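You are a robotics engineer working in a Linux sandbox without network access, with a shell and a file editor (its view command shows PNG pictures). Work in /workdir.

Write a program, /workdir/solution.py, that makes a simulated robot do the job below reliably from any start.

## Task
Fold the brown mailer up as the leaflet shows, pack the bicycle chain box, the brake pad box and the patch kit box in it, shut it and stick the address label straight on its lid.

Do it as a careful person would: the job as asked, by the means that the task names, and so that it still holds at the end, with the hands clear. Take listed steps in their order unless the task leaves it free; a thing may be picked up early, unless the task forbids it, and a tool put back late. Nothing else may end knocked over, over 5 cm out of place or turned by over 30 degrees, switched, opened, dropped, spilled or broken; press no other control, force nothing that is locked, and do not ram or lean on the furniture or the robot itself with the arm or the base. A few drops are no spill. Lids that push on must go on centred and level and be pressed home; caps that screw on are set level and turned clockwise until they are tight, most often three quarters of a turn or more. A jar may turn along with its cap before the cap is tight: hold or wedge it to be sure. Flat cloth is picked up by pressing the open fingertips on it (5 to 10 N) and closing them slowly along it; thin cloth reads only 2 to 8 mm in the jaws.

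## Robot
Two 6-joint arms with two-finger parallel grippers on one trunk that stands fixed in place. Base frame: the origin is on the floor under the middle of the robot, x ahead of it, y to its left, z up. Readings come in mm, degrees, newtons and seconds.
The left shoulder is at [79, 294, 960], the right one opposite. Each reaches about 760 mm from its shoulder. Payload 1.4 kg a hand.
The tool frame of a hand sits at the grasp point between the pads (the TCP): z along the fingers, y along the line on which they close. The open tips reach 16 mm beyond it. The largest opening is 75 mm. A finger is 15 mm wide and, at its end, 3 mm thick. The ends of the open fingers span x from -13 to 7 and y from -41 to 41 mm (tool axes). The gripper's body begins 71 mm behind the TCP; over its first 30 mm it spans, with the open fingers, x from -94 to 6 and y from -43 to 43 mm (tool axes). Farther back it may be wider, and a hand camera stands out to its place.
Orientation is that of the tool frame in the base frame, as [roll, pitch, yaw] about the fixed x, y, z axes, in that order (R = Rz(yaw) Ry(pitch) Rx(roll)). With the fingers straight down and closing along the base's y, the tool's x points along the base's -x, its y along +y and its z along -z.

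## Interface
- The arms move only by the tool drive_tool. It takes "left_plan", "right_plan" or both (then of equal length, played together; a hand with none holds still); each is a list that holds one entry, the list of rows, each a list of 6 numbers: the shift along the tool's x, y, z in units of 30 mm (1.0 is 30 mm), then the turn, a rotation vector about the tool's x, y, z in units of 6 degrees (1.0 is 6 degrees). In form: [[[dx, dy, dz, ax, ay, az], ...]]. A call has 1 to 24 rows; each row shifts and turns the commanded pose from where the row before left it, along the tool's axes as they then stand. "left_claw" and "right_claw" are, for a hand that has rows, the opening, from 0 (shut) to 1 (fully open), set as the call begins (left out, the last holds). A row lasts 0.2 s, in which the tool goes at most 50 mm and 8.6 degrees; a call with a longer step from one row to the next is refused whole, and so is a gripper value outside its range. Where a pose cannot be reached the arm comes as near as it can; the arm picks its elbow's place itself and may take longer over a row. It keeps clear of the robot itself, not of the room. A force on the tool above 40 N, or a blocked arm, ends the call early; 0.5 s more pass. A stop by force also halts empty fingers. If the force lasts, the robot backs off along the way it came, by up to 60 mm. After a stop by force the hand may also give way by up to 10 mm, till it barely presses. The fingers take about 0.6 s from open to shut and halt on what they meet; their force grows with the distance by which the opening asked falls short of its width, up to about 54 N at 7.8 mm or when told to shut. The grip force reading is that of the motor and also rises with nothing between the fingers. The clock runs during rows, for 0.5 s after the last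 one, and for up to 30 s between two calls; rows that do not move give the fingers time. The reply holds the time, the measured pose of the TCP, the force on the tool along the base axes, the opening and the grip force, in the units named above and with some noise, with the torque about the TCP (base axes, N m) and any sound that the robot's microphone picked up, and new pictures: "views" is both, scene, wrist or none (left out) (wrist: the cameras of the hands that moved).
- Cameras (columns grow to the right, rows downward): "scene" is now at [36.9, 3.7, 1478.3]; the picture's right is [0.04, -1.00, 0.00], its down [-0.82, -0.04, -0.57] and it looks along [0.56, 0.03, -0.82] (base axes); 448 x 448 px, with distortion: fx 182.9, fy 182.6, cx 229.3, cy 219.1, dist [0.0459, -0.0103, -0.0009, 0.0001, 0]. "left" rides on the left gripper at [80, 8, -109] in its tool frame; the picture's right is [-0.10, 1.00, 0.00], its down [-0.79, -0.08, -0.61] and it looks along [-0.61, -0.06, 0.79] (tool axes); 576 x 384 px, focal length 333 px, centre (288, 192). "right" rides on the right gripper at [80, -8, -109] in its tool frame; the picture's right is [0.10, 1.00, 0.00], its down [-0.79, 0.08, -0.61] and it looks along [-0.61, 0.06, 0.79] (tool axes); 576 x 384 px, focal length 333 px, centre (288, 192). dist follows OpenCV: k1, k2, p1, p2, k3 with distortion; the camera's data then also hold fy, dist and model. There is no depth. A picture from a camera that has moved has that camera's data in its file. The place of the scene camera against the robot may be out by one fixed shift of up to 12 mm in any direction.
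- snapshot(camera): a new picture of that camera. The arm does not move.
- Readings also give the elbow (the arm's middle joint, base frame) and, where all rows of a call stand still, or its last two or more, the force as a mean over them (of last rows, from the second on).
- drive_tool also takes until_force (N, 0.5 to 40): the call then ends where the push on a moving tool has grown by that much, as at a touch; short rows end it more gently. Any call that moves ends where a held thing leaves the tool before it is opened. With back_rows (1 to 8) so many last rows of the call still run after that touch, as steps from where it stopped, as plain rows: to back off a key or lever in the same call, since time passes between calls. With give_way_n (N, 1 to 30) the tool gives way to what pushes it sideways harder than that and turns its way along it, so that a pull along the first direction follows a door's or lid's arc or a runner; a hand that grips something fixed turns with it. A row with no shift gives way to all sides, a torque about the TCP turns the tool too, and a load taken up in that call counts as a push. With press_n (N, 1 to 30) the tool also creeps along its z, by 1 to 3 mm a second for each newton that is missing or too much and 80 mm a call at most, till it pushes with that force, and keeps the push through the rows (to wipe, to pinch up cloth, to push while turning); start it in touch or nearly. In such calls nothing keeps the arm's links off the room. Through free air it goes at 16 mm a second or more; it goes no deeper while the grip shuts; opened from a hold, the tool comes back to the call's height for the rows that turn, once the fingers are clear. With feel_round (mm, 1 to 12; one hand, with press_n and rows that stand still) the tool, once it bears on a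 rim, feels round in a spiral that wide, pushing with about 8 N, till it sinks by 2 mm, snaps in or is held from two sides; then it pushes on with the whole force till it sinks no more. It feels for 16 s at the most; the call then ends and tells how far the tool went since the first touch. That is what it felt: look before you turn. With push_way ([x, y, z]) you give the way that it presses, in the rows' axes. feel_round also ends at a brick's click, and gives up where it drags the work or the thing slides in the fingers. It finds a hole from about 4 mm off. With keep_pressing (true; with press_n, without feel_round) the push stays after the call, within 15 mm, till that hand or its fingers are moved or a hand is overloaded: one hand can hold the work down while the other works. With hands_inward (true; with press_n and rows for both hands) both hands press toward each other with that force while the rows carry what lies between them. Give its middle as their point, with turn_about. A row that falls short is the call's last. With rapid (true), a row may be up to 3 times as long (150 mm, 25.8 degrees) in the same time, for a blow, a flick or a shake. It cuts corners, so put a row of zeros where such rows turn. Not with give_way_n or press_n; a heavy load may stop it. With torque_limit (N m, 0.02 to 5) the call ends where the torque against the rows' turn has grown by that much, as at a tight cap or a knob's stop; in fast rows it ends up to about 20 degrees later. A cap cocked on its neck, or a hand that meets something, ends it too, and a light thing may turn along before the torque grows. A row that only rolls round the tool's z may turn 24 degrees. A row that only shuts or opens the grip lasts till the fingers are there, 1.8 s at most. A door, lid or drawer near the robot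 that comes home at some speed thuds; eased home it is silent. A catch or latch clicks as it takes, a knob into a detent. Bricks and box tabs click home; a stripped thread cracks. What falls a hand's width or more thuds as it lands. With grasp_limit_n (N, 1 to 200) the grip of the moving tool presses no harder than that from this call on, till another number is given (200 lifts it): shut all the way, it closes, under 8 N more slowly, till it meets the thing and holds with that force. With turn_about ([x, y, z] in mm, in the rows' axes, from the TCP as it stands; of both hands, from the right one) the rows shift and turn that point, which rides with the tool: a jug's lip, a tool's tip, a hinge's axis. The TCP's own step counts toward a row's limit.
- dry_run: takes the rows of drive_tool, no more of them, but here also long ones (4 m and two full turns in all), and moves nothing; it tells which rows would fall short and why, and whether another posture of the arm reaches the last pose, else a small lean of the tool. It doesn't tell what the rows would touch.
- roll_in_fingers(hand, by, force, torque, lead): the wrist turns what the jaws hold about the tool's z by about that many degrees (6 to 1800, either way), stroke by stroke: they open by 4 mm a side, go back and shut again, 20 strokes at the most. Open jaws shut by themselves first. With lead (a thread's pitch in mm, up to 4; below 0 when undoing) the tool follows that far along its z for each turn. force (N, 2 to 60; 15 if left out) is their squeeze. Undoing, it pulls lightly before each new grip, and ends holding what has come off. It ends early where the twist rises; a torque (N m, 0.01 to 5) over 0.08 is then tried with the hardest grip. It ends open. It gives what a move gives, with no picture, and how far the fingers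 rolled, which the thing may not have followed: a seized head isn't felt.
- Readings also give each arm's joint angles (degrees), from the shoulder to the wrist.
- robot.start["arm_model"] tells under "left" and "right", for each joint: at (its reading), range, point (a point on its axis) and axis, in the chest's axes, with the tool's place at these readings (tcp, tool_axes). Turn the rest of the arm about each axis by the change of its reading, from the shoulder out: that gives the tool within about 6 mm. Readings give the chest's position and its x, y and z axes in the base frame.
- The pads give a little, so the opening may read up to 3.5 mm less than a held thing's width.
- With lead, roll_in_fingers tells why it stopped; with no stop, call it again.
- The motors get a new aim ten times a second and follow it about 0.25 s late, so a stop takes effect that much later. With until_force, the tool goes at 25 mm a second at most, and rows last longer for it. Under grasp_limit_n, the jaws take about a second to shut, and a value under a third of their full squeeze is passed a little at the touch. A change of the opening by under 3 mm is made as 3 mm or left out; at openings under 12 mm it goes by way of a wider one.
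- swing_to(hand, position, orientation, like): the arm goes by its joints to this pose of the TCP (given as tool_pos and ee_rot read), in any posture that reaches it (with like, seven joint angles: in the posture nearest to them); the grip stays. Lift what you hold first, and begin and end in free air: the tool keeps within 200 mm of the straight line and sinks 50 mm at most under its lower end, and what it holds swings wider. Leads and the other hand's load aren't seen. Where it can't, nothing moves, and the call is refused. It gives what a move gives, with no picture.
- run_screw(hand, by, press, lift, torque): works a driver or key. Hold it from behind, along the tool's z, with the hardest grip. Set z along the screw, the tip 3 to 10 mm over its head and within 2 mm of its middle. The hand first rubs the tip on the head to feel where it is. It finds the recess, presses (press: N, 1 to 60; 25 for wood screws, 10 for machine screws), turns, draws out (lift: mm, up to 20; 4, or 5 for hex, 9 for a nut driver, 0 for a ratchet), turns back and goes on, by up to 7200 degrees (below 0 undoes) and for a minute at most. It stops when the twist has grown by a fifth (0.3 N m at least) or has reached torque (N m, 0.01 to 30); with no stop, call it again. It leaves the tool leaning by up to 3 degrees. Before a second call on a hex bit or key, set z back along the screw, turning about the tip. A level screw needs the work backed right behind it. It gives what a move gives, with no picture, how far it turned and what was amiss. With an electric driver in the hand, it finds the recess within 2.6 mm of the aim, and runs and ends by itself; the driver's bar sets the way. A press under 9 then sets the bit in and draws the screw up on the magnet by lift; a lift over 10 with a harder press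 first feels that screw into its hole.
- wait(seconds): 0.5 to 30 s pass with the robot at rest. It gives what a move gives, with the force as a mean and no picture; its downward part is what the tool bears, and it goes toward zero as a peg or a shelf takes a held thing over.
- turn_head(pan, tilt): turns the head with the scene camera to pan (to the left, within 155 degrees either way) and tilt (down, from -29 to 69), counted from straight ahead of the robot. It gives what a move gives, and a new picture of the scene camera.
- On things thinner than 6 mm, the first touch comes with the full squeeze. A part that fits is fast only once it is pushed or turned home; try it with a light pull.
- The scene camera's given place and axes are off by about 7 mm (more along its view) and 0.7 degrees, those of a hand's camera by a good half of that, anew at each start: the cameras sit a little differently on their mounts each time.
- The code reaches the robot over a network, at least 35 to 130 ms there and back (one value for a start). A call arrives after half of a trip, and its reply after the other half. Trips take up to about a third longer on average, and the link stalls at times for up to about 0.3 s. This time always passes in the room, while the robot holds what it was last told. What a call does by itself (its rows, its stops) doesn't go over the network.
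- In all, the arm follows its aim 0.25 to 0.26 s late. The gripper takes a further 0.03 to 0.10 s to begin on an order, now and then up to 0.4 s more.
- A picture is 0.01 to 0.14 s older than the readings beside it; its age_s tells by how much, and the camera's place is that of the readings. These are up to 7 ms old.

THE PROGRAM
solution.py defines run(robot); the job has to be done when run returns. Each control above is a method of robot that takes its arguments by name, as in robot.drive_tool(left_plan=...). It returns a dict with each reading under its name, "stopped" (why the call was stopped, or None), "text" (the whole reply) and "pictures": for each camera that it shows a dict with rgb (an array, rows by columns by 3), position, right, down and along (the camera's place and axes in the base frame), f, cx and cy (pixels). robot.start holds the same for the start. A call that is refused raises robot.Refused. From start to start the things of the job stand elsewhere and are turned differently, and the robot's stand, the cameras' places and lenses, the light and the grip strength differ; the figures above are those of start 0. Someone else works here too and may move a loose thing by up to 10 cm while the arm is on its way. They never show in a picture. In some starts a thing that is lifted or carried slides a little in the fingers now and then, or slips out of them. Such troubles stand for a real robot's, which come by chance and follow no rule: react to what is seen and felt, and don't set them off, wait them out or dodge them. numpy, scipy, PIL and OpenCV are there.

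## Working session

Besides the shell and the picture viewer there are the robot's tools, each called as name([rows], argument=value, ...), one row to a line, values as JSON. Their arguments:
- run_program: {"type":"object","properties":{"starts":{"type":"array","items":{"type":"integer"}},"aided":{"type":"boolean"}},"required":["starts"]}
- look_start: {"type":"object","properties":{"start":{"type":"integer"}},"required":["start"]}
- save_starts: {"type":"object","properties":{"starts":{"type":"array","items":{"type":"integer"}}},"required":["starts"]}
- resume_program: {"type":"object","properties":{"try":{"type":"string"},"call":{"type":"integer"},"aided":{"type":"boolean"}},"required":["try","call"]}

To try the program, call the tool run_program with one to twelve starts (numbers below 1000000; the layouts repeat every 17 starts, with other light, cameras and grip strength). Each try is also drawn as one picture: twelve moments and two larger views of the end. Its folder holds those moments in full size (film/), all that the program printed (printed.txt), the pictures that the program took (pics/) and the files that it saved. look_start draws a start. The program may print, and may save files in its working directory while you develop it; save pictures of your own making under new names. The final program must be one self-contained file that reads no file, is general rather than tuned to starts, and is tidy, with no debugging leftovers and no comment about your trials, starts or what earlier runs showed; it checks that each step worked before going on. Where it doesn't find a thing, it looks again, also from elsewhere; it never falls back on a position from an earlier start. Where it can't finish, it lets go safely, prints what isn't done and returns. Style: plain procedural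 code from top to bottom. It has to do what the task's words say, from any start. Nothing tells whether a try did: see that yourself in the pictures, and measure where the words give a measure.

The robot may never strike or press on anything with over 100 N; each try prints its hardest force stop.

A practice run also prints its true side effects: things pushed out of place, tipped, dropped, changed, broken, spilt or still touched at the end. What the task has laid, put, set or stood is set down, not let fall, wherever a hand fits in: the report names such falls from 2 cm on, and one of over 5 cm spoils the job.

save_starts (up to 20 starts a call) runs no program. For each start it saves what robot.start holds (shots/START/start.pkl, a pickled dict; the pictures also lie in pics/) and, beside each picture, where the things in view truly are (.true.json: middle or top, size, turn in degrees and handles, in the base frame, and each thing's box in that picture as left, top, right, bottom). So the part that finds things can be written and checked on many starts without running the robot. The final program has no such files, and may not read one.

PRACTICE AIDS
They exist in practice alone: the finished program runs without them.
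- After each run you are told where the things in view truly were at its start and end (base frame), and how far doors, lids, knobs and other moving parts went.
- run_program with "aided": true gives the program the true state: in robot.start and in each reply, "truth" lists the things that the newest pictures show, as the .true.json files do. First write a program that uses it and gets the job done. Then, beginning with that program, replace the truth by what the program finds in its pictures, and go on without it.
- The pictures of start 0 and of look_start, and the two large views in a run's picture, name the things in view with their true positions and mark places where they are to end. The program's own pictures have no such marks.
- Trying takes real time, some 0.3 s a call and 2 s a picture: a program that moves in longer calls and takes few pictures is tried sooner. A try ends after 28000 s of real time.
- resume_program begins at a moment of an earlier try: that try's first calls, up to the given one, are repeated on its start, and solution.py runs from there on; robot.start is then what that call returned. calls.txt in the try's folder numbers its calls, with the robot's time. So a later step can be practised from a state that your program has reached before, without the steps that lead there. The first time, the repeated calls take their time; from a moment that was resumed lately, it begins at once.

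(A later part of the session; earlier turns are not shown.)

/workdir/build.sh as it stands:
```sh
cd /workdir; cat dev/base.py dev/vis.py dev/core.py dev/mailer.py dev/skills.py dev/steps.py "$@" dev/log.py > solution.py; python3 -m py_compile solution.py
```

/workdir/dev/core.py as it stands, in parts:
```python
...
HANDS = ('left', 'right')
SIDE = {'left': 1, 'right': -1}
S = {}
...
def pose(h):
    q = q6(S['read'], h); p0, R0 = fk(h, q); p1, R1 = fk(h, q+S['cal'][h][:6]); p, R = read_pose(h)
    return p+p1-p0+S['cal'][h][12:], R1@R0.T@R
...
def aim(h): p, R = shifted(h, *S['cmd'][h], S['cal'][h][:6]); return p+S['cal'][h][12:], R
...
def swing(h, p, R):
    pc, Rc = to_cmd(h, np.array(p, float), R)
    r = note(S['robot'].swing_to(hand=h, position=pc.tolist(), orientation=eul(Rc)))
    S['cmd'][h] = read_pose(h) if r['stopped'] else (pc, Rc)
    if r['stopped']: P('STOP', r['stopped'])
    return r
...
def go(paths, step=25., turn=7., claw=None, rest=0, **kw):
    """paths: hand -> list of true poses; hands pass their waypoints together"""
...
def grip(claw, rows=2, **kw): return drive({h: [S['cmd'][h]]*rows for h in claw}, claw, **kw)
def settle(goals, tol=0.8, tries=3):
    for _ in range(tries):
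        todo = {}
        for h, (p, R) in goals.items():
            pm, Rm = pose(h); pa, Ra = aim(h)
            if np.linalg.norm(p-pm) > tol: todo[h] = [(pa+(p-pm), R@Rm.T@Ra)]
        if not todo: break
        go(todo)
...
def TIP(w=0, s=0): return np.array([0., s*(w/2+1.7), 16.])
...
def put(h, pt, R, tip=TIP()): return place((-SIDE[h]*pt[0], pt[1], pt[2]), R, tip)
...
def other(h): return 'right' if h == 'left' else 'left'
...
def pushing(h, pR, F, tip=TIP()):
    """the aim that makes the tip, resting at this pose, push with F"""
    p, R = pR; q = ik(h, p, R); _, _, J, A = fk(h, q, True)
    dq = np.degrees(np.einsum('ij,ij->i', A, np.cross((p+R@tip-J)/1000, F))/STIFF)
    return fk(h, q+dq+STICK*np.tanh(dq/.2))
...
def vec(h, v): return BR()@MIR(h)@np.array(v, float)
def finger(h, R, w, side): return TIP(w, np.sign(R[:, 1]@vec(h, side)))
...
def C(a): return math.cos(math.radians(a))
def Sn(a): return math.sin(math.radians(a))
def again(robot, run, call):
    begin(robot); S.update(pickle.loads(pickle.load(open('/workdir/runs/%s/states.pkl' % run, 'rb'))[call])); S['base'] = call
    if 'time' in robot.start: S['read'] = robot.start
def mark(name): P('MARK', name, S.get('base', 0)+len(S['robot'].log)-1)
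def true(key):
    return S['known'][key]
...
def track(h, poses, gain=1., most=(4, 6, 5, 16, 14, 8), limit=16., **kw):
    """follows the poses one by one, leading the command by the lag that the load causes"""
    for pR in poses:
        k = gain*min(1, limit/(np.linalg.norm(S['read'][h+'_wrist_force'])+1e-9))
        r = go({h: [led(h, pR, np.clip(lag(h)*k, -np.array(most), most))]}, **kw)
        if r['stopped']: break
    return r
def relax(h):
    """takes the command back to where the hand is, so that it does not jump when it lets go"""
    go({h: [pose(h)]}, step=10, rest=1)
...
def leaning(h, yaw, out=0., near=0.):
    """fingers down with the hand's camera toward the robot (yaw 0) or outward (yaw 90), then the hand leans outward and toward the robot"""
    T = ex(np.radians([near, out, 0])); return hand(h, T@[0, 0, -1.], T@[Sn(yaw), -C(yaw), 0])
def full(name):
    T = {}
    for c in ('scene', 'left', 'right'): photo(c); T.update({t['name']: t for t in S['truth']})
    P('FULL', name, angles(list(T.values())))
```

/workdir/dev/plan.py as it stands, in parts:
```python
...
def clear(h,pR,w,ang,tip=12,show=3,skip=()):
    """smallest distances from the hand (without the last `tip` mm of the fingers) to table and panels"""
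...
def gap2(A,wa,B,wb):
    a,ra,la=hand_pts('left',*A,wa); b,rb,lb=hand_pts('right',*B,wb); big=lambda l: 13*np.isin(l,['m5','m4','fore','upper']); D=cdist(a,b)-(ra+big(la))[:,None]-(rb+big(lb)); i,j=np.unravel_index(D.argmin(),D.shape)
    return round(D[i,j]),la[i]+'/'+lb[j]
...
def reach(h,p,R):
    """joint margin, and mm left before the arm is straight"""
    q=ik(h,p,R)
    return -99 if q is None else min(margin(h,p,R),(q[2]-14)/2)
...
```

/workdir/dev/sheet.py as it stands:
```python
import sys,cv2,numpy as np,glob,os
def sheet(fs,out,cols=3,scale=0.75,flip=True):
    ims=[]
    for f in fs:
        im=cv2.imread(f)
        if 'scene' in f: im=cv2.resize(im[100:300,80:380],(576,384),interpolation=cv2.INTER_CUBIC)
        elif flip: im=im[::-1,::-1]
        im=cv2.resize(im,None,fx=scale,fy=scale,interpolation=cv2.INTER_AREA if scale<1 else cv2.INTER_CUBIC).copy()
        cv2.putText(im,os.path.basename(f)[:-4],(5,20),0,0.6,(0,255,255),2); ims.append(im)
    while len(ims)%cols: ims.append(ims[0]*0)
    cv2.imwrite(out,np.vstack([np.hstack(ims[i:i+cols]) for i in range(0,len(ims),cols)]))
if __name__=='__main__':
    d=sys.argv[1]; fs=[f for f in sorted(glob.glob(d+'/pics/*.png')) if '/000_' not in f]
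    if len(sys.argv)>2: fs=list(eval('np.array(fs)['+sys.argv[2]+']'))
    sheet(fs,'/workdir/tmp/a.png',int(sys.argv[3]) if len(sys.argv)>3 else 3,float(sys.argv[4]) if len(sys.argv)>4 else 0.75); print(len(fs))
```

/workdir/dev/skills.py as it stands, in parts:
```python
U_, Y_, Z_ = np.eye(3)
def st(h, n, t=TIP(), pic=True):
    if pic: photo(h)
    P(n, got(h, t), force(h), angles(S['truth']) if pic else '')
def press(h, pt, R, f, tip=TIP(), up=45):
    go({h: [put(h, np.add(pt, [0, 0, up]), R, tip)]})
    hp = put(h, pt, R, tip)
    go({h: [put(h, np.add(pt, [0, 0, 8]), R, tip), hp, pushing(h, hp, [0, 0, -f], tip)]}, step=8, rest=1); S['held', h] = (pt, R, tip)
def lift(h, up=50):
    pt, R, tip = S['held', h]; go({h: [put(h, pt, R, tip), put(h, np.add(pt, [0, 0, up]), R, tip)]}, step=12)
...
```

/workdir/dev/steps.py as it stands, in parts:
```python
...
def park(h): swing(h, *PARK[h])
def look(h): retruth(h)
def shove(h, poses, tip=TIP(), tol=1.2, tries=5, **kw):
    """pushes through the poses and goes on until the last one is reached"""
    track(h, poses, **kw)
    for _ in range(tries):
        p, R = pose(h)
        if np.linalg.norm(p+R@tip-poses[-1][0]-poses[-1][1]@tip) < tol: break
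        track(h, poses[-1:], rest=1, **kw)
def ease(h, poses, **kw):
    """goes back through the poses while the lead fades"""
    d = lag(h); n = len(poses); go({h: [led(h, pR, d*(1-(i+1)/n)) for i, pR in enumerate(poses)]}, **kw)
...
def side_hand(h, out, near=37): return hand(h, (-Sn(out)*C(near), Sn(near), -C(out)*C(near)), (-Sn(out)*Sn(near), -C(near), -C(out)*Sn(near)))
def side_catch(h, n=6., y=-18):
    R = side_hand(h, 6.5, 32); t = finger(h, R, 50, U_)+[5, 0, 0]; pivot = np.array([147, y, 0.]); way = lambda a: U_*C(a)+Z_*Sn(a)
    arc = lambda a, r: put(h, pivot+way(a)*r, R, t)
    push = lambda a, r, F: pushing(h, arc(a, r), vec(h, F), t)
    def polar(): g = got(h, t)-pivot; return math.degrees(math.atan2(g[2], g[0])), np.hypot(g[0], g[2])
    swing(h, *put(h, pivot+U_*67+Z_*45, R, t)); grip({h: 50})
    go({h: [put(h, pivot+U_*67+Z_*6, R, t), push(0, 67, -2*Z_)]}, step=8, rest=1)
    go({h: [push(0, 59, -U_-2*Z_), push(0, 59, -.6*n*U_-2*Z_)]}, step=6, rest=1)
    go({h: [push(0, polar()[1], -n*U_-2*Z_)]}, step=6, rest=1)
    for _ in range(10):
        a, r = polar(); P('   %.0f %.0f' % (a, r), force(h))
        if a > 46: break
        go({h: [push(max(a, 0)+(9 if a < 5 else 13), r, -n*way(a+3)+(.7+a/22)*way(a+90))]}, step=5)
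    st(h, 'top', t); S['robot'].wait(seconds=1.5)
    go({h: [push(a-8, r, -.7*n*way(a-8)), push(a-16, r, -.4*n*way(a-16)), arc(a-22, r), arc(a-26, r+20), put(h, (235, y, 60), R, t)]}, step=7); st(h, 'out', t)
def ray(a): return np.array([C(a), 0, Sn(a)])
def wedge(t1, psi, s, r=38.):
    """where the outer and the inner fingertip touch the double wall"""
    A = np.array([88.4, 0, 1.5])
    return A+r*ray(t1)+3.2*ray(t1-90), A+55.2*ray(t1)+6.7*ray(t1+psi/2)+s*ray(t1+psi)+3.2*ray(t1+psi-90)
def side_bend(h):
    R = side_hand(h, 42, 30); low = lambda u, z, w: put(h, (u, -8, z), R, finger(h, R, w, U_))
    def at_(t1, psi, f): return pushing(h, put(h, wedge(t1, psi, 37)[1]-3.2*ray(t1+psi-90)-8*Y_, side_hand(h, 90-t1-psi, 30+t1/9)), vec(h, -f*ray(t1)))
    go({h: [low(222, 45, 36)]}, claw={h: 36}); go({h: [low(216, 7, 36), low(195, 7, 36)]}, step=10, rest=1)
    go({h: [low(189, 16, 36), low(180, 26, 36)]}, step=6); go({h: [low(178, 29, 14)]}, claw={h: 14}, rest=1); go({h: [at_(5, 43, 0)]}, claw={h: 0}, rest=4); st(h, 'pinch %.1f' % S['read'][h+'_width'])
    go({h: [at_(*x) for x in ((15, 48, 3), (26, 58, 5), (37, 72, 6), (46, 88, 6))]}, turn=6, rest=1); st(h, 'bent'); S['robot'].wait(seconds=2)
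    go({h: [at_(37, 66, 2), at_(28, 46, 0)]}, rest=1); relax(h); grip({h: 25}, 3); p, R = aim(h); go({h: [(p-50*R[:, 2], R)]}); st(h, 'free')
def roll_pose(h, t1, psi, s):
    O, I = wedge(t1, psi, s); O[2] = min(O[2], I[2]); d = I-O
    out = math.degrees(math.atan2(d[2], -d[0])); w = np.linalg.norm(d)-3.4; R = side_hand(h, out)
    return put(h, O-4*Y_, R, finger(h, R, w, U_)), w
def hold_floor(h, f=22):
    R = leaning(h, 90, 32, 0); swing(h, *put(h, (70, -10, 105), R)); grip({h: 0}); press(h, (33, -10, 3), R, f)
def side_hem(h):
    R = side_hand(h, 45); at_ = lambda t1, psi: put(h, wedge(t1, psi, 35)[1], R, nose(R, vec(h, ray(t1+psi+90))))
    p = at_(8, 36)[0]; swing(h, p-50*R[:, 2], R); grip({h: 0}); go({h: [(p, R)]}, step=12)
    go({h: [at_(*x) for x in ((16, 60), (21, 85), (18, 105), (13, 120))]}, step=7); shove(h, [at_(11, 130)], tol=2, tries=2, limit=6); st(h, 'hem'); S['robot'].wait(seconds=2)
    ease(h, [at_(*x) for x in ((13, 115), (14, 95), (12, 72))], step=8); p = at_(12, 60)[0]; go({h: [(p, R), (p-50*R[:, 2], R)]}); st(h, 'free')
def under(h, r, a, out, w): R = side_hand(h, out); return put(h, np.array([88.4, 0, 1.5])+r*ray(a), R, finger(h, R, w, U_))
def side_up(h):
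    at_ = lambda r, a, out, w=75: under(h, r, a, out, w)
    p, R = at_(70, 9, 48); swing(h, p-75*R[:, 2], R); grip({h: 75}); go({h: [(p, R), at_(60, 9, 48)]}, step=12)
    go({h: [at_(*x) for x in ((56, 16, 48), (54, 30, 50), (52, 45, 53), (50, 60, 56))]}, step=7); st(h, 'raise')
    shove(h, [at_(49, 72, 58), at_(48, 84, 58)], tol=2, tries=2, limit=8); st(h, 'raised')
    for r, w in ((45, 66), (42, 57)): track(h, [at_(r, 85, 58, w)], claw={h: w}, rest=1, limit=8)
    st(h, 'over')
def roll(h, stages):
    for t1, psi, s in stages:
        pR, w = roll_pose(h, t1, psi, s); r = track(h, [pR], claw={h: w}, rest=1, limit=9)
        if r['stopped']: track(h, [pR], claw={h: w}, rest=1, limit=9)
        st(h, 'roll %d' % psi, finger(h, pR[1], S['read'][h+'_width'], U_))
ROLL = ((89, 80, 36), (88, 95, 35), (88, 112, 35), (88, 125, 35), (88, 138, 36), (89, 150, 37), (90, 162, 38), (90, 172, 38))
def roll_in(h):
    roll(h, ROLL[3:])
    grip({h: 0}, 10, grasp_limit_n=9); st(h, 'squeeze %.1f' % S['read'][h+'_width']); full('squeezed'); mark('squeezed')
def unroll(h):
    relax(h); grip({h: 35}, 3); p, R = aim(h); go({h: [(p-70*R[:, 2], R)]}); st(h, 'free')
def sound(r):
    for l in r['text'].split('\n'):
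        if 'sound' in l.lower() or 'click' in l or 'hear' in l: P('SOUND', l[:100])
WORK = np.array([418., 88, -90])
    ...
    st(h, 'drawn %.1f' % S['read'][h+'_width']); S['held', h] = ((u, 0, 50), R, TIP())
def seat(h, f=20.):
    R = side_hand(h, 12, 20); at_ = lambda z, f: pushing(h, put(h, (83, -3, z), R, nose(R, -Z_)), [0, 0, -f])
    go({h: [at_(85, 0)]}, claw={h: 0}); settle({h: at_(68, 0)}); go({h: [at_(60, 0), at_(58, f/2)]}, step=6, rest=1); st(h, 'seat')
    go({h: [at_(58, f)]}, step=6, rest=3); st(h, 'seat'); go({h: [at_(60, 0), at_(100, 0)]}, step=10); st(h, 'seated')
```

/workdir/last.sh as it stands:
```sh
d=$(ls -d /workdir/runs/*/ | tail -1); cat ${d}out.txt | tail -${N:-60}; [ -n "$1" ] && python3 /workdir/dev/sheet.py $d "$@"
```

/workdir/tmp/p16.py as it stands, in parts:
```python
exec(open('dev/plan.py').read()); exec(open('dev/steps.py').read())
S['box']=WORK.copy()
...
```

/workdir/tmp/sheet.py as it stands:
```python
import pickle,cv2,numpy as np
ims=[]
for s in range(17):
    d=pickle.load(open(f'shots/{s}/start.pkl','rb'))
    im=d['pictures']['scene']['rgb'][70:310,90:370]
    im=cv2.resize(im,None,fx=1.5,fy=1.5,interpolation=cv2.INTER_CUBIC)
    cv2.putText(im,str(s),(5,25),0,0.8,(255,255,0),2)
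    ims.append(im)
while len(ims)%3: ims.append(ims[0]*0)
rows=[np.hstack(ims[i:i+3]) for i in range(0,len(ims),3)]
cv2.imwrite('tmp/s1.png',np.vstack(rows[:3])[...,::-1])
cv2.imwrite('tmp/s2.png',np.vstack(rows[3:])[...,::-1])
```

```bash
cd /workdir
python3 - <<'E'
s=open('dev/steps.py').read()
i=s.index('def side_bend(h):'); j=s.index('def sound(r):')
s=s[:i]+'''def side_bend(h):
    R = side_hand(h, 42, 30); low = lambda u, z, w: put(h, (u, -8, z), R, finger(h, R, w, U_))
    def at_(t1, psi, f): return pushing(h, put(h, wedge(t1, psi, 37)[1]-3.2*ray(t1+psi-90)-8*Y_, side_hand(h, 90-t1-psi, 30+t1/9)), vec(h, -f*ray(t1)))
    def on_(t1, psi, out, w=30): R = side_hand(h, out, 33); return put(h, wedge(t1, psi, 38)[1]-8*Y_, R, finger(h, R, w, U_))
    go({h: [low(222, 45, 36)]}, claw={h: 36}); go({h: [low(216, 7, 36), low(195, 7, 36)]}, step=10, rest=1)
    go({h: [low(189, 16, 36), low(180, 26, 36)]}, step=6); go({h: [low(178, 29, 14)]}, claw={h: 14}, rest=1); go({h: [at_(5, 43, 0)]}, claw={h: 0}, rest=4); st(h, 'pinch %.1f' % S['read'][h+'_width'])
    go({h: [at_(*x) for x in ((15, 48, 3), (24, 59, 5), (30, 76, 5))]}, turn=6, rest=1); st(h, 'bent'); mark('bent')
    track(h, [on_(26, 78, -12, 15)], claw={h: 15}, rest=1, limit=4); track(h, [on_(24, 80, 0)], claw={h: 30}, rest=1, limit=4); st(h, 'loose')
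    track(h, [on_(22, 86, 20), on_(18, 104, 28)], limit=5); shove(h, [on_(13, 124, 30)], tol=2, tries=2, limit=6); st(h, 'hem'); S['robot'].wait(seconds=2)
    ease(h, [on_(*x) for x in ((14, 108, 32), (14, 90, 36), (12, 68, 42))], step=8); p, R = on_(12, 60, 44); go({h: [(p, R), (p-50*R[:, 2], R)]}); st(h, 'free')
def roll_pose(h, t1, psi, s):
    O, I = wedge(t1, psi, s); O[2] = min(O[2], I[2]); d = I-O
    out = math.degrees(math.atan2(d[2], -d[0])); w = np.linalg.norm(d)-3.4; R = side_hand(h, out, 40)
    return put(h, O-2*Y_, R, finger(h, R, w, U_)), w
def hold_floor(h, f=22):
    R = leaning(h, 90, 35, 0); swing(h, *put(h, (70, -10, 105), R)); grip({h: 0}); press(h, (21, -10, 3), R, f)
def under(h, r, a, out, w): R = side_hand(h, out); return put(h, np.array([88.4, 0, 1.5])+r*ray(a), R, finger(h, R, w, U_))
def side_up(h):
    at_ = lambda r, a, out, w=75: under(h, r, a, out, w); lead = lambda r, a, out, f: pushing(h, at_(r, a, out), vec(h, f*ray(a+90)), finger(h, at_(r, a, out)[1], 75, U_))
    p, R = at_(72, 4, 50); swing(h, p-75*R[:, 2], R); grip({h: 75}); go({h: [(p, R), at_(52, 5, 50)]}, step=12, rest=1)
    go({h: [lead(*x) for x in ((50, 14, 50, 1.5), (49, 28, 52, 2), (48, 44, 54, 2.5), (48, 60, 56, 2.5))]}, step=7); st(h, 'raise')
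    shove(h, [at_(48, 72, 58), at_(48, 83, 58)], tol=2, tries=2, limit=8); st(h, 'raised')
    track(h, [at_(43, 84, 54, 62)], claw={h: 62}, rest=1, limit=8); st(h, 'over')
def roll(h, stages):
    for t1, psi, s in stages:
        pR, w = roll_pose(h, t1, psi, s); r = track(h, [pR], claw={h: w}, rest=1, limit=9)
        if r['stopped']: track(h, [pR], claw={h: w}, rest=1, limit=9)
        st(h, 'roll %d' % psi, finger(h, pR[1], S['read'][h+'_width'], U_))
ROLL = ((89, 78, 36), (89, 95, 35), (89, 112, 35), (89, 126, 36), (89, 138, 39), (89, 149, 42), (90, 158, 42))
def lock(h):
    p, R = roll_pose(h, 90, 178, 41)[0]
    for _ in range(3):
        go({h: [(p, R)]}, claw={h: 0}, rest=6, grasp_limit_n=200); w = S['read'][h+'_width']; st(h, 'squeeze %.1f' % w)
        if w < 9.6: break
        grip({h: w+3}, 3)
    mark('squeezed'); relax(h); grip({h: 22}, 3); st(h, 'open'); p, R = aim(h); go({h: [(p-60*R[:, 2], R)]}); st(h, 'free')
'''+s[j:]
i=s.index('def seat(h')
s=s[:i]+'''def seat(hs, f=20.):
    at_ = lambda h, z, f: pushing(h, put(h, (84, 0, z), leaning(h, 90, 0, 0), TIP()), [0, 0, -f])
    for h in hs: swing(h, *at_(h, 95, 0))
    go({h: [at_(h, 68, 0)] for h in hs}, claw={h: 30 for h in hs}, rest=1); settle({h: at_(h, 66, 0) for h in hs})
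    go({h: [at_(h, 60, 0), at_(h, 58, f/2), at_(h, 58, f)] for h in hs}, step=6, rest=3)
    for h in hs: st(h, 'seat')
    go({h: [at_(h, 60, 0), at_(h, 100, 0)] for h in hs}, step=10)
'''
open('dev/steps.py','w').write(s)
E
cat > dev/e33.py <<'E'
def main(robot):
    again(robot,'056_start12',342); h='left'; look('scene')
    hold_floor('right'); side_catch(h); mark('caught')
    side_bend(h); mark('hem')
    if true('lwt') < 35: return
    side_up(h); mark('sideup')
    roll(h,ROLL); mark('rolled')
    if true('liw')+true('lwt') < 130: return
    lock(h); mark('locked'); full('locked')
    if true('liw')+true('lwt') < 175: return
    park(h); lift('right', 70); park('right'); look('scene'); mark('parked')
    seat(['left']); park('left'); seat(['right']); park('right'); full('end'); mark('end')
E
sh build.sh dev/e33.py
cat > tmp/p17.py <<'E'
exec(open('dev/plan.py').read()); exec(open('dev/steps.py').read())
S['box']=WORK.copy()
for h in HANDS:
  k=h[0]; A=lambda t1,psi: {'fw':90,'bw':88,k+'be':82,k+'fe':82,k+'ow':t1,k+'wt':psi*.7,k+'iw':psi*.3}; o=other(h); H=put(o,(21,-10,3),leaning(o,90,35,0))
  G=lambda pR,w: (gap2(pR,w,H,0) if h=='left' else gap2(H,0,pR,w))[0]
  def on_(t1, psi, out, w=30): R = side_hand(h, out, 33); return put(h, wedge(t1, psi, 38)[1]-8*Y_, R, finger(h, R, w, U_))
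  for x in ((26,78,-12),(24,80,0),(22,86,20),(18,104,28),(13,124,30)):
    pR=on_(*x); print(h,x,round(reach(h,*pR)),G(pR,30),clear(h,pR,30,A(*x[:2]),show=2))
  for x in (ROLL[-1],(90,178,41)):
    pR,w=roll_pose(h,*x); print(h,x,round(reach(h,*pR)),G(pR,w),clear(h,pR,w,A(*x[:2]),show=4,skip=(k+'iw',k+'ow',k+'wt',k+'fe',k+'be')))
  print(reach(h,*put(h,(84,0,58),leaning(h,90,0,0))), clear(h,put(h,(84,0,58),leaning(h,90,0,0)),30,A(90,180),skip=(k+'iw',k+'ow',k+'wt',k+'fe',k+'be')))
E
python3 tmp/p17.py
```

```text
left (26, 78, -12) 46 29 liw/f+ 2 tf/f- 13
left (24, 80, 0) 42 60 liw/f+ 3 tf/f- 16
left (22, 86, 20) 37 76 liw/f+ 7 lfe/f- 35
left (18, 104, 28) 35 73 liw/f+ 10 lfe/f- 29
left (13, 124, 30) 34 68 liw/f+ 9 lfe/f- 19
left (90, 158, 42) 37 11 fw/f- 4 l/f- 19 llw/f+ 19 base/f- 22
left (90, 178, 41) 36 18 fw/f- 3 base/f- 18 l/f- 18 llw/f- 18
38.14755274733174 tf/m5 2 l/body 9 llw/body 9
right (26, 78, -12) 41 23 riw/f- 2 tf/f+ 13
right (24, 80, 0) 46 60 riw/f- 3 tf/f+ 16
right (22, 86, 20) 53 76 riw/f- 7 rfe/f+ 35
right (18, 104, 28) 48 73 riw/f- 10 rfe/f+ 29
right (13, 124, 30) 47 68 riw/f- 9 rfe/f+ 19
right (90, 158, 42) 46 11 fw/f+ 4 l/f+ 19 rlw/f- 19 base/f+ 22
right (90, 178, 41) 47 18 fw/f+ 3 base/f+ 18 l/f+ 18 rlw/f- 18
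18.05977152334375 tf/m5 2 l/body 9 rlw/body 9
```

```bash
cd /workdir; sed -i "s/return put(h, O-2\*Y_, R/return put(h, O+3*Y_, R/; s/leaning(h, 90, 0, 0), TIP())/leaning(h, 90, 0, 10), TIP())/; s/claw={h: 30 for h in hs}/claw={h: 0 for h in hs}/" dev/steps.py; sh build.sh dev/e33.py
```

```text
(no output)
```

resume_program(try="056_start12", call=342, aided=true)

```text
start 12: the program ran to its end; ended at 504 s after 41 calls; force stops 0; side effects: spares mailer is still touched; spares mailer flap is still touched; picture: runs/057_start12/film.png
truly, at the start (base frame, mm): brown mailer middle [404.0, 88.0, 751.0], turned -74.0 degrees; bicycle chain box middle [394.0, 456.0, 760.0], turned -21.0 degrees; brown mailer inside top [408.0, 89.0, 753.0], turned -74.0 degrees; brake pad box middle [646.0, 288.0, 759.0], turned -110.0 degrees; patch kit box middle [405.0, -228.0, 760.0], turned 27.0 degrees; address label middle [615.0, -127.0, 826.0], turned -114.0 degrees; brown mailer left wall top middle [363.0, 229.0, 751.0], turned to -0.0 degrees (shut 90.0, open 0.0); brown mailer left inner wall middle [355.0, 258.0, 751.0], turned to -0.0 degrees (shut 90.0, open 0.0); brown mailer left outer wall middle [372.0, 199.0, 751.0], turned to -0.0 degrees (shut 90.0, open 0.0); brown mailer left front ear middle [302.0, 169.0, 751.0], turned to -0.0 degrees (shut 90.0, open 0.0); brown mailer right front ear middle [361.0, -35.0, 751.0], turned to -0.0 degrees (shut 90.0, open 0.0); brown mailer left back ear middle [447.0, 211.0, 751.0], turned to 0.0 degrees (shut 90.0, open 0.0); brown mailer front wall middle [331.0, 67.0, 751.0], turned to 0.0 degrees (shut 90.0, open 0.0); brown mailer right outer wall middle [436.0, -24.0, 751.0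], turned to -0.0 degrees (shut 90.0, open 0.0); brown mailer right wall top middle [445.0, -53.0, 751.0], turned to -0.0 degrees (shut 90.0, open 0.0); brown mailer right inner wall middle [453.0, -82.0, 751.0], turned to -0.0 degrees (shut 90.0, open 0.0)
truly, at the end (base frame, mm): brown mailer middle [407.0, 86.0, 751.0], turned -89.0 degrees; bicycle chain box middle [394.0, 456.0, 760.0], turned -21.0 degrees; brown mailer inside top [411.0, 86.0, 753.0], turned -89.0 degrees; brake pad box middle [646.0, 288.0, 759.0], turned -110.0 degrees; patch kit box middle [405.0, -228.0, 760.0], turned 27.0 degrees; address label middle [615.0, -127.0, 825.0], turned -114.0 degrees; brown mailer right inner wall middle [408.0, 5.0, 781.0], turned to 98.7 degrees (shut 90.0, open 0.0); brown mailer front wall middle [357.0, 85.0, 779.0], turned to 88.4 degrees (shut 90.0, open 0.0); brown mailer right outer wall middle [408.0, -2.0, 779.0], turned to 89.5 degrees (shut 90.0, open 0.0); brown mailer right wall top middle [408.0, 1.0, 807.0], turned to 80.4 degrees (shut 90.0, open 0.0); brown mailer back wall middle [458.0, 87.0, 779.0], turned to 85.5 degrees (shut 90.0, open 0.0); brown mailer left inner wall middle [405.0, 240.0, 790.0], turned to 46.3 degrees (shut 90.0, open 0.0); brown mailer left wall top middle [405.0, 232.0, 762.0], turned to 21.8 degrees (shut 90.0, open 0.0); brown mailer lid middle [467.0, 87.0, 853.0], turned to -4.3 degrees (shut 90.0, open 0.0); brown mailer left front ear middle [376.0, 177.0, 778.0], turned to 72.5 degrees (shut 90.0, open 0.0); brown mailer left outer wall middle [405.0, 202.0, 756.0], turned to 9.5 degrees (shut 90.0, open 0.0)
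truly, parts that move: brown mailer left wall top turns from 90 (shut) to 0 (open) degrees: -0 at the start, -0 to 42.1 on the way, 21.8 at the end; brown mailer left inner wall turns from 90 (shut) to 0 (open) degrees: -0 at the start, -0 to 83 on the way, 46.3 at the end; brown mailer left outer wall turns from 90 (shut) to 0 (open) degrees: -0 at the start, -0 to 24.1 on the way, 9.5 at the end; brown mailer left front ear turns from 90 (shut) to 0 (open) degrees: -0 at the start, -0 to 72.5 on the way, 72.5 at the end; brown mailer right front ear turns from 90 (shut) to 0 (open) degrees: -0 at the start, -0 to 89.4 on the way, 89.4 at the end; brown mailer left back ear turns from 90 (shut) to 0 (open) degrees: 0 at the start, 0 to 70.8 on the way, 70.8 at the end; brown mailer front wall turns from 90 (shut) to 0 (open) degrees: 0 at the start, 0 to 91.4 on the way, 88.4 at the end; brown mailer right outer wall turns from 90 (shut) to 0 (open) degrees: -0 at the start, -0 to 89.7 on the way, 89.5 at the end
```

```bash
cd /workdir; N=80 sh last.sh
```

```text
box [417.8  83.6 -91.2] bw=85 fw=91 lbe=69 lfe=68 B[410  86 751] -91 t0
   1 64 [ -5.7   4.1 -10.2]
   8 56 [-4.6 -0.2  2.5]
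   17 56 [-7.7  1.5  1.2]
   27 56 [-7.3  4.2 -1.5]
   33 56 [-7.1  2.  -1.9]
   40 56 [-7.7  2.5 -3.5]
   58 46 [-3.5  0.8 -0.4]
top [171.6 -23.5  39. ] [-3.5  0.8 -0.4] bw=83 fw=91 lbe=69 lfe=68 liw=48 lwt=16 row=90 rwt=80 B[410  86 751] -91 t0
out [234.  -19.5  57.5] [0.  0.7 2. ] bw=83 fw=90 lfe=68 liw=24 lwt=5 row=90 rwt=80 B[410  86 751] -91 t0
MARK caught 362
SOUND heard: click
pinch 2.1 [174.   -5.9  35.8] [ 1.5 -1.3 -0.4] bw=86 fw=90 lfe=68 liw=31 low=9 lwt=8 rbe=89 riw=99 row=90 rwt=80 B[410  85 751] -91 t0
bent [130.7 -14.2  61.2] [-4.8 -1.7 -0.2] bw=85 fw=85 lbe=70 lfe=71 liw=50 low=24 lwt=32 row=90 rwt=80 B[407  86 751] -89 t0
MARK bent 370
loose [114.9  -8.3  68.7] [-1.1  0.4 -0.5] bw=85 fw=86 lbe=71 lfe=72 liw=52 low=23 lwt=35 row=90 rwt=80 B[407  86 751] -89 t0
hem [104.   -4.2  58.7] [-1.7 -1.  -1.5] bw=85 fw=88 lbe=71 lfe=72 liw=83 low=15 lwt=42 row=90 rwt=80 B[407  86 751] -89 t0
free [178.2 -34.5  92.5] [-0.3 -1.3  1.6] bw=86 fw=88 l=-4 lfe=72 liw=46 low=10 lwt=22 row=90 rwt=80 B[407  86 751] -89 t0
MARK hem 383
```

```bash
cd /workdir; python3 - <<'E'
s=open('dev/steps.py').read()
s=s.replace("R = leaning(h, 90, 35, 0); swing(h, *put(h, (70, -10, 105), R)); grip({h: 0}); press(h, (21, -10, 3), R, f)","R = leaning(h, 90, 35, 7); swing(h, *put(h, (70, -10, 105), R)); grip({h: 0}); press(h, (21, -3, 3), R, f)")
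s=s.replace("        if a > 46: break\n","        if a > 35: break\n")
s=s.replace("shove(h, [on_(13, 124, 30)]","shove(h, [on_(15, 114, 30)]").replace("for x in ((14, 108, 32), (14, 90, 36), (12, 68, 42))","for x in ((14, 100, 32), (14, 82, 36), (12, 64, 42))").replace("p, R = on_(12, 60, 44)","p, R = on_(12, 54, 44)")
s=s.replace("ROLL = ((89, 78, 36), (89, 95, 35), (89, 112, 35), (89, 126, 36), (89, 138, 39), (89, 149, 42), (90, 158, 42))","""ROLL = ((89, 78, 36), (89, 95, 35))
def peg(h):
    def at_(u, z, out, w): R = side_hand(h, out, 40); return put(h, (u, 3, z), R, finger(h, R, w, -U_))
    for u, z, out, w, lim in ((60, 59, 20, 34, 6), (70, 59, 8, 22, 8), (73, 56, 4, 19, 14), (73, 52, 2, 19, 16), (72, 46, 0, 19, 16), (69, 36, 0, 23, 12), (65, 24, 0, 26, 8), (65, 19, 0, 26, 8)):
        r = track(h, [at_(u, z, out, w)], claw={h: w}, rest=1, limit=lim)
        if r['stopped']: track(h, [at_(u, z, out, w)], claw={h: w}, rest=1, limit=lim)
        st(h, 'peg %d %d' % (u, z), finger(h, pose(h)[1], S['read'][h+'_width'], -U_))""")
open('dev/steps.py','w').write(s)
E
cat > dev/e34.py <<'E'
def main(robot):
    again(robot,'057_start12',383); h='left'; lift('right',70); park('right'); park('left'); look('scene')
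    hold_floor('right'); mark('held')
    side_up(h); mark('sideup')
    roll(h,ROLL); mark('rolled')
    if true('liw')+true('lwt') < 80: return
    peg(h); mark('pegged')
    if true('liw')+true('lwt') < 130: return
    lock(h); mark('locked'); full('locked')
    if true('liw')+true('lwt') < 175: return
    park(h); lift('right', 70); park('right'); look('scene'); mark('parked')
    seat(['left']); park('left'); seat(['right']); park('right'); full('end'); mark('end')
E
sh build.sh dev/e34.py
```

```text
(no output)
```

resume_program(try="057_start12", call=383, aided=true)

```text
start 12: the program ran to its end; ended at 554 s after 50 calls; force stops 0; side effects: spares mailer is still touched; spares mailer left roll is still touched; spares mailer left inner is still touched; picture: runs/058_start12/film.png
truly, at the start (base frame, mm): brown mailer middle [404.0, 88.0, 751.0], turned -74.0 degrees; bicycle chain box middle [394.0, 456.0, 760.0], turned -21.0 degrees; brown mailer inside top [408.0, 89.0, 753.0], turned -74.0 degrees; brake pad box middle [646.0, 288.0, 759.0], turned -110.0 degrees; patch kit box middle [405.0, -228.0, 760.0], turned 27.0 degrees; address label middle [615.0, -127.0, 826.0], turned -114.0 degrees; brown mailer left wall top middle [363.0, 229.0, 751.0], turned to -0.0 degrees (shut 90.0, open 0.0); brown mailer left inner wall middle [355.0, 258.0, 751.0], turned to -0.0 degrees (shut 90.0, open 0.0); brown mailer left outer wall middle [372.0, 199.0, 751.0], turned to -0.0 degrees (shut 90.0, open 0.0); brown mailer left front ear middle [302.0, 169.0, 751.0], turned to -0.0 degrees (shut 90.0, open 0.0); brown mailer right front ear middle [361.0, -35.0, 751.0], turned to -0.0 degrees (shut 90.0, open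 0.0); brown mailer left back ear middle [447.0, 211.0, 751.0], turned to 0.0 degrees (shut 90.0, open 0.0); brown mailer front wall middle [331.0, 67.0, 751.0], turned to 0.0 degrees (shut 90.0, open 0.0); brown mailer right outer wall middle [436.0, -24.0, 751.0], turned to -0.0 degrees (shut 90.0, open 0.0); brown mailer right wall top middle [445.0, -53.0, 751.0], turned to -0.0 degrees (shut 90.0, open 0.0); brown mailer right inner wall middle [453.0, -82.0, 751.0], turned to -0.0 degrees (shut 90.0, open 0.0)
truly, at the end (base frame, mm): brown mailer middle [407.0, 86.0, 751.0], turned -89.0 degrees; brown mailer inside top [411.0, 86.0, 753.0], turned -89.0 degrees; brake pad box middle [646.0, 288.0, 759.0], turned -110.0 degrees; patch kit box middle [405.0, -228.0, 760.0], turned 27.0 degrees; address label middle [615.0, -127.0, 825.0], turned -114.0 degrees; brown mailer left wall top middle [405.0, 184.0, 809.0], turned to 31.1 degrees (shut 90.0, open 0.0); brown mailer left inner wall middle [406.0, 156.0, 808.0], turned to 79.0 degrees (shut 90.0, open 0.0); brown mailer left front ear middle [377.0, 171.0, 778.0], turned to 88.2 degrees (shut 90.0, open 0.0); brown mailer right inner wall middle [408.0, 5.0, 781.0], turned to 98.5 degrees (shut 90.0, open 0.0); brown mailer front wall middle [357.0, 85.0, 779.0], turned to 88.6 degrees (shut 90.0, open 0.0); brown mailer right outer wall middle [409.0, -2.0, 779.0], turned to 89.5 degrees (shut 90.0, open 0.0); brown mailer left outer wall middle [405.0, 180.0, 779.0], turned to 79.0 degrees (shut 90.0, open 0.0); brown mailer back wall middle [457.0, 87.0, 779.0], turned to 88.5 degrees (shut 90.0, open 0.0); brown mailer right wall top middle [409.0, 1.0, 807.0], turned to 80.7 degrees (shut 90.0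, open 0.0); brown mailer left back ear middle [434.0, 172.0, 778.0], turned to 88.2 degrees (shut 90.0, open 0.0); brown mailer left lid wing middle [458.0, 184.0, 854.0], turned to -1.2 degrees (shut 90.0, open 0.0)
truly, parts that move: brown mailer left wall top turns from 90 (shut) to 0 (open) degrees: -0 at the start, -0 to 56.6 on the way, 31.1 at the end; brown mailer left inner wall turns from 90 (shut) to 0 (open) degrees: -0 at the start, -0 to 124.5 on the way, 79 at the end; brown mailer left outer wall turns from 90 (shut) to 0 (open) degrees: -0 at the start, -0 to 90.6 on the way, 79 at the end; brown mailer left front ear turns from 90 (shut) to 0 (open) degrees: -0 at the start, -0 to 90 on the way, 88.2 at the end; brown mailer right front ear turns from 90 (shut) to 0 (open) degrees: -0 at the start, -0 to -0 on the way, -0 at the end; brown mailer left back ear turns from 90 (shut) to 0 (open) degrees: 0 at the start, 0 to 90 on the way, 88.2 at the end; brown mailer front wall turns from 90 (shut) to 0 (open) degrees: 0 at the start, 0 to 91.2 on the way, 88.6 at the end; brown mailer right outer wall turns from 90 (shut) to 0 (open) degrees: -0 at the start, -0 to 89.6 on the way, 89.5 at the end
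```

```bash
cd /workdir; N=80 sh last.sh
```

```text
box [415.8  84.6 -89.2] bw=88 fw=88 lbe=71 lfe=72 liw=46 low=10 lwt=22 B[408  87 751] -89 t0
MARK held 392
raise [88.2  1.5 78.3] [-2.6 -1.2  2.2] bw=88 fw=88 lbe=87 lfe=87 liw=46 low=70 lwt=22 row=90 rwt=81 B[407  86 751] -89 t0
raised [72.8  0.1 84.1] [-0.3 -0.2 -0.3] bw=88 fw=88 lbe=90 lfe=90 liw=46 low=90 lwt=22 row=90 rwt=81 B[407  86 751] -89 t0
over [74.   0.7 71. ] [-0.9 -0.8  0.7] bw=88 fw=88 lbe=90 lfe=90 liw=46 low=90 lwt=22 row=90 rwt=81 B[407  86 751] -89 t0
MARK sideup 403
roll 78 [92.4  4.5 40.6] [-1.4  0.5  0.1] bw=88 fw=88 lbe=90 lfe=90 liw=54 low=90 lwt=25 row=90 rwt=81 B[407  86 751] -89 t0
roll 95 [91.4  4.9 40.9] [-2.7  0.8  0.2] bw=88 fw=88 lbe=90 lfe=90 liw=66 low=90 lwt=31 row=90 rwt=81 B[408  86 751] -89 t0
MARK rolled 407
peg 60 59 [57.9  2.6 59.3] [-1.3 -1.7  0. ] bw=88 fw=88 lbe=90 lfe=90 liw=75 low=90 lwt=35 row=90 rwt=81 B[408  86 751] -89 t0
peg 70 59 [71.2  2.2 58.2] [-0.5  0.4 -1. ] bw=88 fw=88 lbe=89 lfe=89 liw=91 low=85 lwt=36 riw=98 row=90 rwt=81 B[407  86 751] -89 t0
peg 73 56 [71.1  2.2 58. ] [-1.1  1.2 -1.1] bw=88 fw=88 lbe=89 lfe=89 liw=92 low=86 lwt=36 row=90 rwt=81 B[407  86 751] -89 t0
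peg 73 52 [72.9  2.9 55.4] [-0.5  2.4 -3.1] bw=88 fw=88 lbe=89 lfe=89 liw=107 low=86 lwt=29 row=90 rwt=81 B[407  86 751] -89 t0
peg 72 46 [69.9  3.9 46.3] [-1.   0.9 -0.2] bw=88 fw=88 lbe=89 lfe=89 liw=115 low=88 lwt=36 row=90 rwt=81 B[407  86 751] -89 t0
peg 69 36 [66.5  6.1 38. ] [-0.9  0.4 -1.6] bw=88 fw=88 lbe=89 lfe=89 liw=116 low=88 lwt=36 row=90 rwt=81 B[407  86 751] -89 t0
peg 65 24 [64.2  4.2 24.6] [ 0.9 -0.8 -1.6] bw=88 fw=88 lbe=89 lfe=89 liw=121 low=89 lwt=38 row=90 rwt=81 B[407  86 751] -89 t0
peg 65 19 [64.4  2.1 17.7] [-1.1  1.4 -2. ] bw=88 fw=88 lbe=89 lfe=89 liw=124 low=90 lwt=37 row=90 rwt=81 B[407  86 751] -89 t0
MARK pegged 423
squeeze 8.0 [85.5  2.9 17.1] [ 1.4 -1.  -0.4] bw=88 fw=89 lbe=90 lfe=90 liw=123 low=91 lwt=56 row=90 rwt=81 B[407  86 751] -89 t0
MARK squeezed 425
open [84.5  3.3 17.6] [-0.   1.  -0.2] bw=88 fw=89 lbe=90 lfe=90 liw=120 low=90 lwt=50 row=90 rwt=81 B[408  86 751] -89 t0
free [ 86.  -30.1  64.9] [-1.6 -1.9  2.2] bw=88 fw=89 lbe=88 lfe=88 liw=79 low=79 lwt=31 row=90 rwt=81 B[407  86 751] -89 t0
MARK locked 430
FULL locked bw=88 fw=89 lbe=88 lfe=88 liw=79 low=79 lwt=31 riw=98 row=90 rwt=81 B[407  86 751] -89 t0
```

```bash
cd /workdir
cp dev/steps.py tmp/steps_v1.py
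python3 - <<'E'
s=open('dev/steps.py').read()
i=s.index('def side_bend(h):'); j=s.index('def roll_pose(')
s=s[:i]+s[j:]
i=s.index('def under(h,'); j=s.index('def roll(h, stages')
s=s[:i]+'''def side_up(h):
    def at_(u, z, out, w=0): R = side_hand(h, out, 30); return put(h, (u, -3, z), R, finger(h, R, w, -U_))
    arc = lambda r, a, out: at_(88.4+r*C(a), 1.5+r*Sn(a), out); tip = lambda: finger(h, pose(h)[1], S['read'][h+'_width'], -U_)
    go({h: [at_(225, 45, 50)]}, claw={h: 0}); go({h: [at_(216, 8, 50), at_(197, 8, 50)]}, step=10, rest=1)
    go({h: [arc(*x) for x in ((104, 14, 50), (98, 28, 50), (86, 44, 46), (76, 60, 38), (72, 76, 28))]}, step=7, rest=1); settle({h: arc(72, 82, 25)}); st(h, 'raised', tip())
    for u, z, w in ((86, 72, 0), (78, 70, 0), (71, 68, 14), (64, 66, 28), (56, 63, 36)):
        track(h, [at_(u, z, 25, w)]*2, claw={h: w}, limit=11); st(h, 'push %d %d' % (u, z), tip())
'''+s[j:]
i=s.index('ROLL = ('); j=s.index('def lock(h')
s=s[:i]+"ROLL = ((89, 95, 33), (89, 112, 35), (89, 126, 36), (89, 138, 39), (89, 149, 42), (90, 158, 42))\n"+s[j:]
s=s.replace("        if a > 35: break\n","        if a > 30: break\n").replace("(9 if a < 5 else 13)","(9 if a < 5 else 13 if a < 20 else 10)")
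open('dev/steps.py','w').write(s)
E
cat > dev/e33.py <<'E'
def main(robot):
    again(robot,'056_start12',342); h='left'; look('scene')
    hold_floor('right'); side_catch(h); mark('caught')
    side_up(h); mark('sideup')
    if true('lwt') < 45: return
    roll(h,ROLL); mark('rolled')
    if true('liw')+true('lwt') < 130: return
    lock(h); mark('locked'); full('locked')
    if true('liw')+true('lwt') < 175: return
    park(h); lift('right', 70); park('right'); look('scene'); mark('parked')
    seat(['left']); park('left'); seat(['right']); park('right'); full('end'); mark('end')
E
sh build.sh dev/e33.py
```

```text
(no output)
```

resume_program(try="056_start12", call=342, aided=true)

```text
start 12: the program ran to its end; ended at 506 s after 53 calls; force stops 0; side effects: spares mailer is still touched; spares mailer left front ear is still touched; picture: runs/059_start12/film.png
truly, at the start (base frame, mm): brown mailer middle [404.0, 88.0, 751.0], turned -74.0 degrees; bicycle chain box middle [394.0, 456.0, 760.0], turned -21.0 degrees; brown mailer inside top [408.0, 89.0, 753.0], turned -74.0 degrees; brake pad box middle [646.0, 288.0, 759.0], turned -110.0 degrees; patch kit box middle [405.0, -228.0, 760.0], turned 27.0 degrees; address label middle [615.0, -127.0, 826.0], turned -114.0 degrees; brown mailer left wall top middle [363.0, 229.0, 751.0], turned to -0.0 degrees (shut 90.0, open 0.0); brown mailer left inner wall middle [355.0, 258.0, 751.0], turned to -0.0 degrees (shut 90.0, open 0.0); brown mailer left outer wall middle [372.0, 199.0, 751.0], turned to -0.0 degrees (shut 90.0, open 0.0); brown mailer left front ear middle [302.0, 169.0, 751.0], turned to -0.0 degrees (shut 90.0, open 0.0); brown mailer right front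 ear middle [361.0, -35.0, 751.0], turned to -0.0 degrees (shut 90.0, open 0.0); brown mailer left back ear middle [447.0, 211.0, 751.0], turned to 0.0 degrees (shut 90.0, open 0.0); brown mailer front wall middle [331.0, 67.0, 751.0], turned to 0.0 degrees (shut 90.0, open 0.0); brown mailer right outer wall middle [436.0, -24.0, 751.0], turned to -0.0 degrees (shut 90.0, open 0.0); brown mailer right wall top middle [445.0, -53.0, 751.0], turned to -0.0 degrees (shut 90.0, open 0.0); brown mailer right inner wall middle [453.0, -82.0, 751.0], turned to -0.0 degrees (shut 90.0, open 0.0)
truly, at the end (base frame, mm): brown mailer middle [410.0, 86.0, 751.0], turned -91.0 degrees; bicycle chain box middle [394.0, 456.0, 760.0], turned -21.0 degrees; brown mailer inside top [414.0, 85.0, 753.0], turned -91.0 degrees; brake pad box middle [646.0, 288.0, 759.0], turned -110.0 degrees; patch kit box middle [405.0, -228.0, 760.0], turned 27.0 degrees; address label middle [615.0, -127.0, 825.0], turned -114.0 degrees; brown mailer left front ear middle [381.0, 180.0, 778.0], turned to 64.1 degrees (shut 90.0, open 0.0); brown mailer left back ear middle [441.0, 177.0, 778.0], turned to 69.2 degrees (shut 90.0, open 0.0); brown mailer right inner wall middle [408.0, 4.0, 781.0], turned to 98.7 degrees (shut 90.0, open 0.0); brown mailer left outer wall middle [412.0, 202.0, 752.0], turned to 0.1 degrees (shut 90.0, open 0.0); brown mailer right outer wall middle [408.0, -3.0, 779.0], turned to 89.5 degrees (shut 90.0, open 0.0); brown mailer front wall middle [360.0, 87.0, 779.0], turned to 89.3 degrees (shut 90.0, open 0.0); brown mailer back wall middle [459.0, 85.0, 779.0], turned to 88.4 degrees (shut 90.0, open 0.0); brown mailer right wall top middle [408.0, 0.0, 807.0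], turned to 80.5 degrees (shut 90.0, open 0.0); brown mailer left wall top middle [413.0, 231.0, 754.0], turned to 47.8 degrees (shut 90.0, open 0.0); brown mailer left lid wing middle [465.0, 181.0, 854.0], turned to -1.2 degrees (shut 90.0, open 0.0)
truly, parts that move: brown mailer left wall top turns from 90 (shut) to 0 (open) degrees: -0 at the start, -0 to 97.1 on the way, 47.8 at the end; brown mailer left inner wall turns from 90 (shut) to 0 (open) degrees: -0 at the start, -0 to 16.4 on the way, 3.7 at the end; brown mailer left outer wall turns from 90 (shut) to 0 (open) degrees: -0 at the start, -0 to 12.6 on the way, 0.1 at the end; brown mailer left front ear turns from 90 (shut) to 0 (open) degrees: -0 at the start, -0 to 68.9 on the way, 64.1 at the end; brown mailer right front ear turns from 90 (shut) to 0 (open) degrees: -0 at the start, -0 to -0 on the way, -0 at the end; brown mailer left back ear turns from 90 (shut) to 0 (open) degrees: 0 at the start, 0 to 69.2 on the way, 69.2 at the end; brown mailer front wall turns from 90 (shut) to 0 (open) degrees: 0 at the start, 0 to 91.2 on the way, 89.3 at the end; brown mailer right outer wall turns from 90 (shut) to 0 (open) degrees: -0 at the start, -0 to 89.6 on the way, 89.5 at the end
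```

```bash
cd /workdir; N=80 sh last.sh | sed 's/row=90 rwt=8.//'
```

```text
box [417.8  83.6 -91.2] bw=85 fw=91 lbe=69 lfe=68 B[410  86 751] -91 t0
   1 61 [-5.3  2.7 -8.3]
   9 56 [-6.2  0.1  0.9]
   19 57 [-5.5 -0.1  0.9]
   27 56 [-7.2  1.3 -1.1]
   31 56 [-8.5  2.6 -1.3]
top [194.7 -22.3  28.8] [-8.5  2.6 -1.3] bw=84 fw=91 lbe=69 lfe=68 liw=16 lwt=16  B[410  86 751] -91 t0
out [233.7 -18.5  57.4] [-0.6 -0.4  0.8] bw=84 fw=91 lfe=68 liw=4 lwt=4  B[410  85 751] -91 t0
MARK caught 361
SOUND heard: click
raised [96.9 -1.4 74.7] [-0.3 -0.2 -1. ] bw=88 fw=88 lbe=69 lfe=69 liw=4 lwt=48  B[410  85 751] -91 t0
push 86 72 [86.9 -3.8 71.6] [ 0.2 -0.1  1.2] bw=88 fw=88 lbe=69 lfe=69 liw=4 riw=99  B[410  85 751] -91 t0
push 78 70 [77.5 -1.4 69.4] [0.  0.4 0.6] bw=88 fw=88 lbe=69 lfe=69 liw=4 riw=99  B[410  85 751] -91 t0
push 71 68 [71.5 -2.8 67. ] [-0.6  0.8 -0.7] bw=88 fw=88 lbe=69 lfe=69 liw=4 riw=99  B[410  85 751] -91 t0
push 64 66 [64.3 -3.4 66.1] [-0.4 -0.5 -0.5] bw=88 fw=88 lbe=69 lfe=69 lwt=48 riw=99  B[410  85 751] -91 t0
push 56 63 [55.8 -3.8 61.4] [-0.9 -1.2  0.5] bw=88 fw=88 lbe=69 lfe=69 lwt=48 riw=99  B[410  86 751] -91 t0
MARK sideup 383
roll 95 [90.6  5.6 43.6] [ 0.2 -0.1  0. ] bw=88 fw=88 lbe=69 lfe=69 liw=4 lwt=48  B[410  86 751] -91 t0
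roll 112 [93.1  2.  37.5] [-0.4 -0.2 -0.6] bw=88 fw=89 lbe=69 lfe=68 liw=4 lwt=48  B[410  86 751] -91 t0
roll 126 [92.5  2.5 39.8] [-0.1 -0.1 -1.8] bw=88 fw=89 lbe=69 lfe=68 liw=4 lwt=48  B[410  86 751] -91 t0
roll 138 [92.8  3.7 34. ] [-0.9  1.  -0.2] bw=88 fw=89 lbe=69 lfe=68 liw=4 lwt=48  B[410  86 751] -91 t0
roll 149 [89.6  6.5 27.9] [ 0.8 -0.3  0.1] bw=88 fw=89 lbe=69 lfe=68 liw=4 lwt=48  B[410  86 751] -91 t0
roll 158 [88.6  8.  24.5] [-0.6 -0.3 -2.8] bw=88 fw=89 lbe=69 lfe=64 liw=4 lwt=48  B[410  86 751] -91 t0
MARK rolled 395
```

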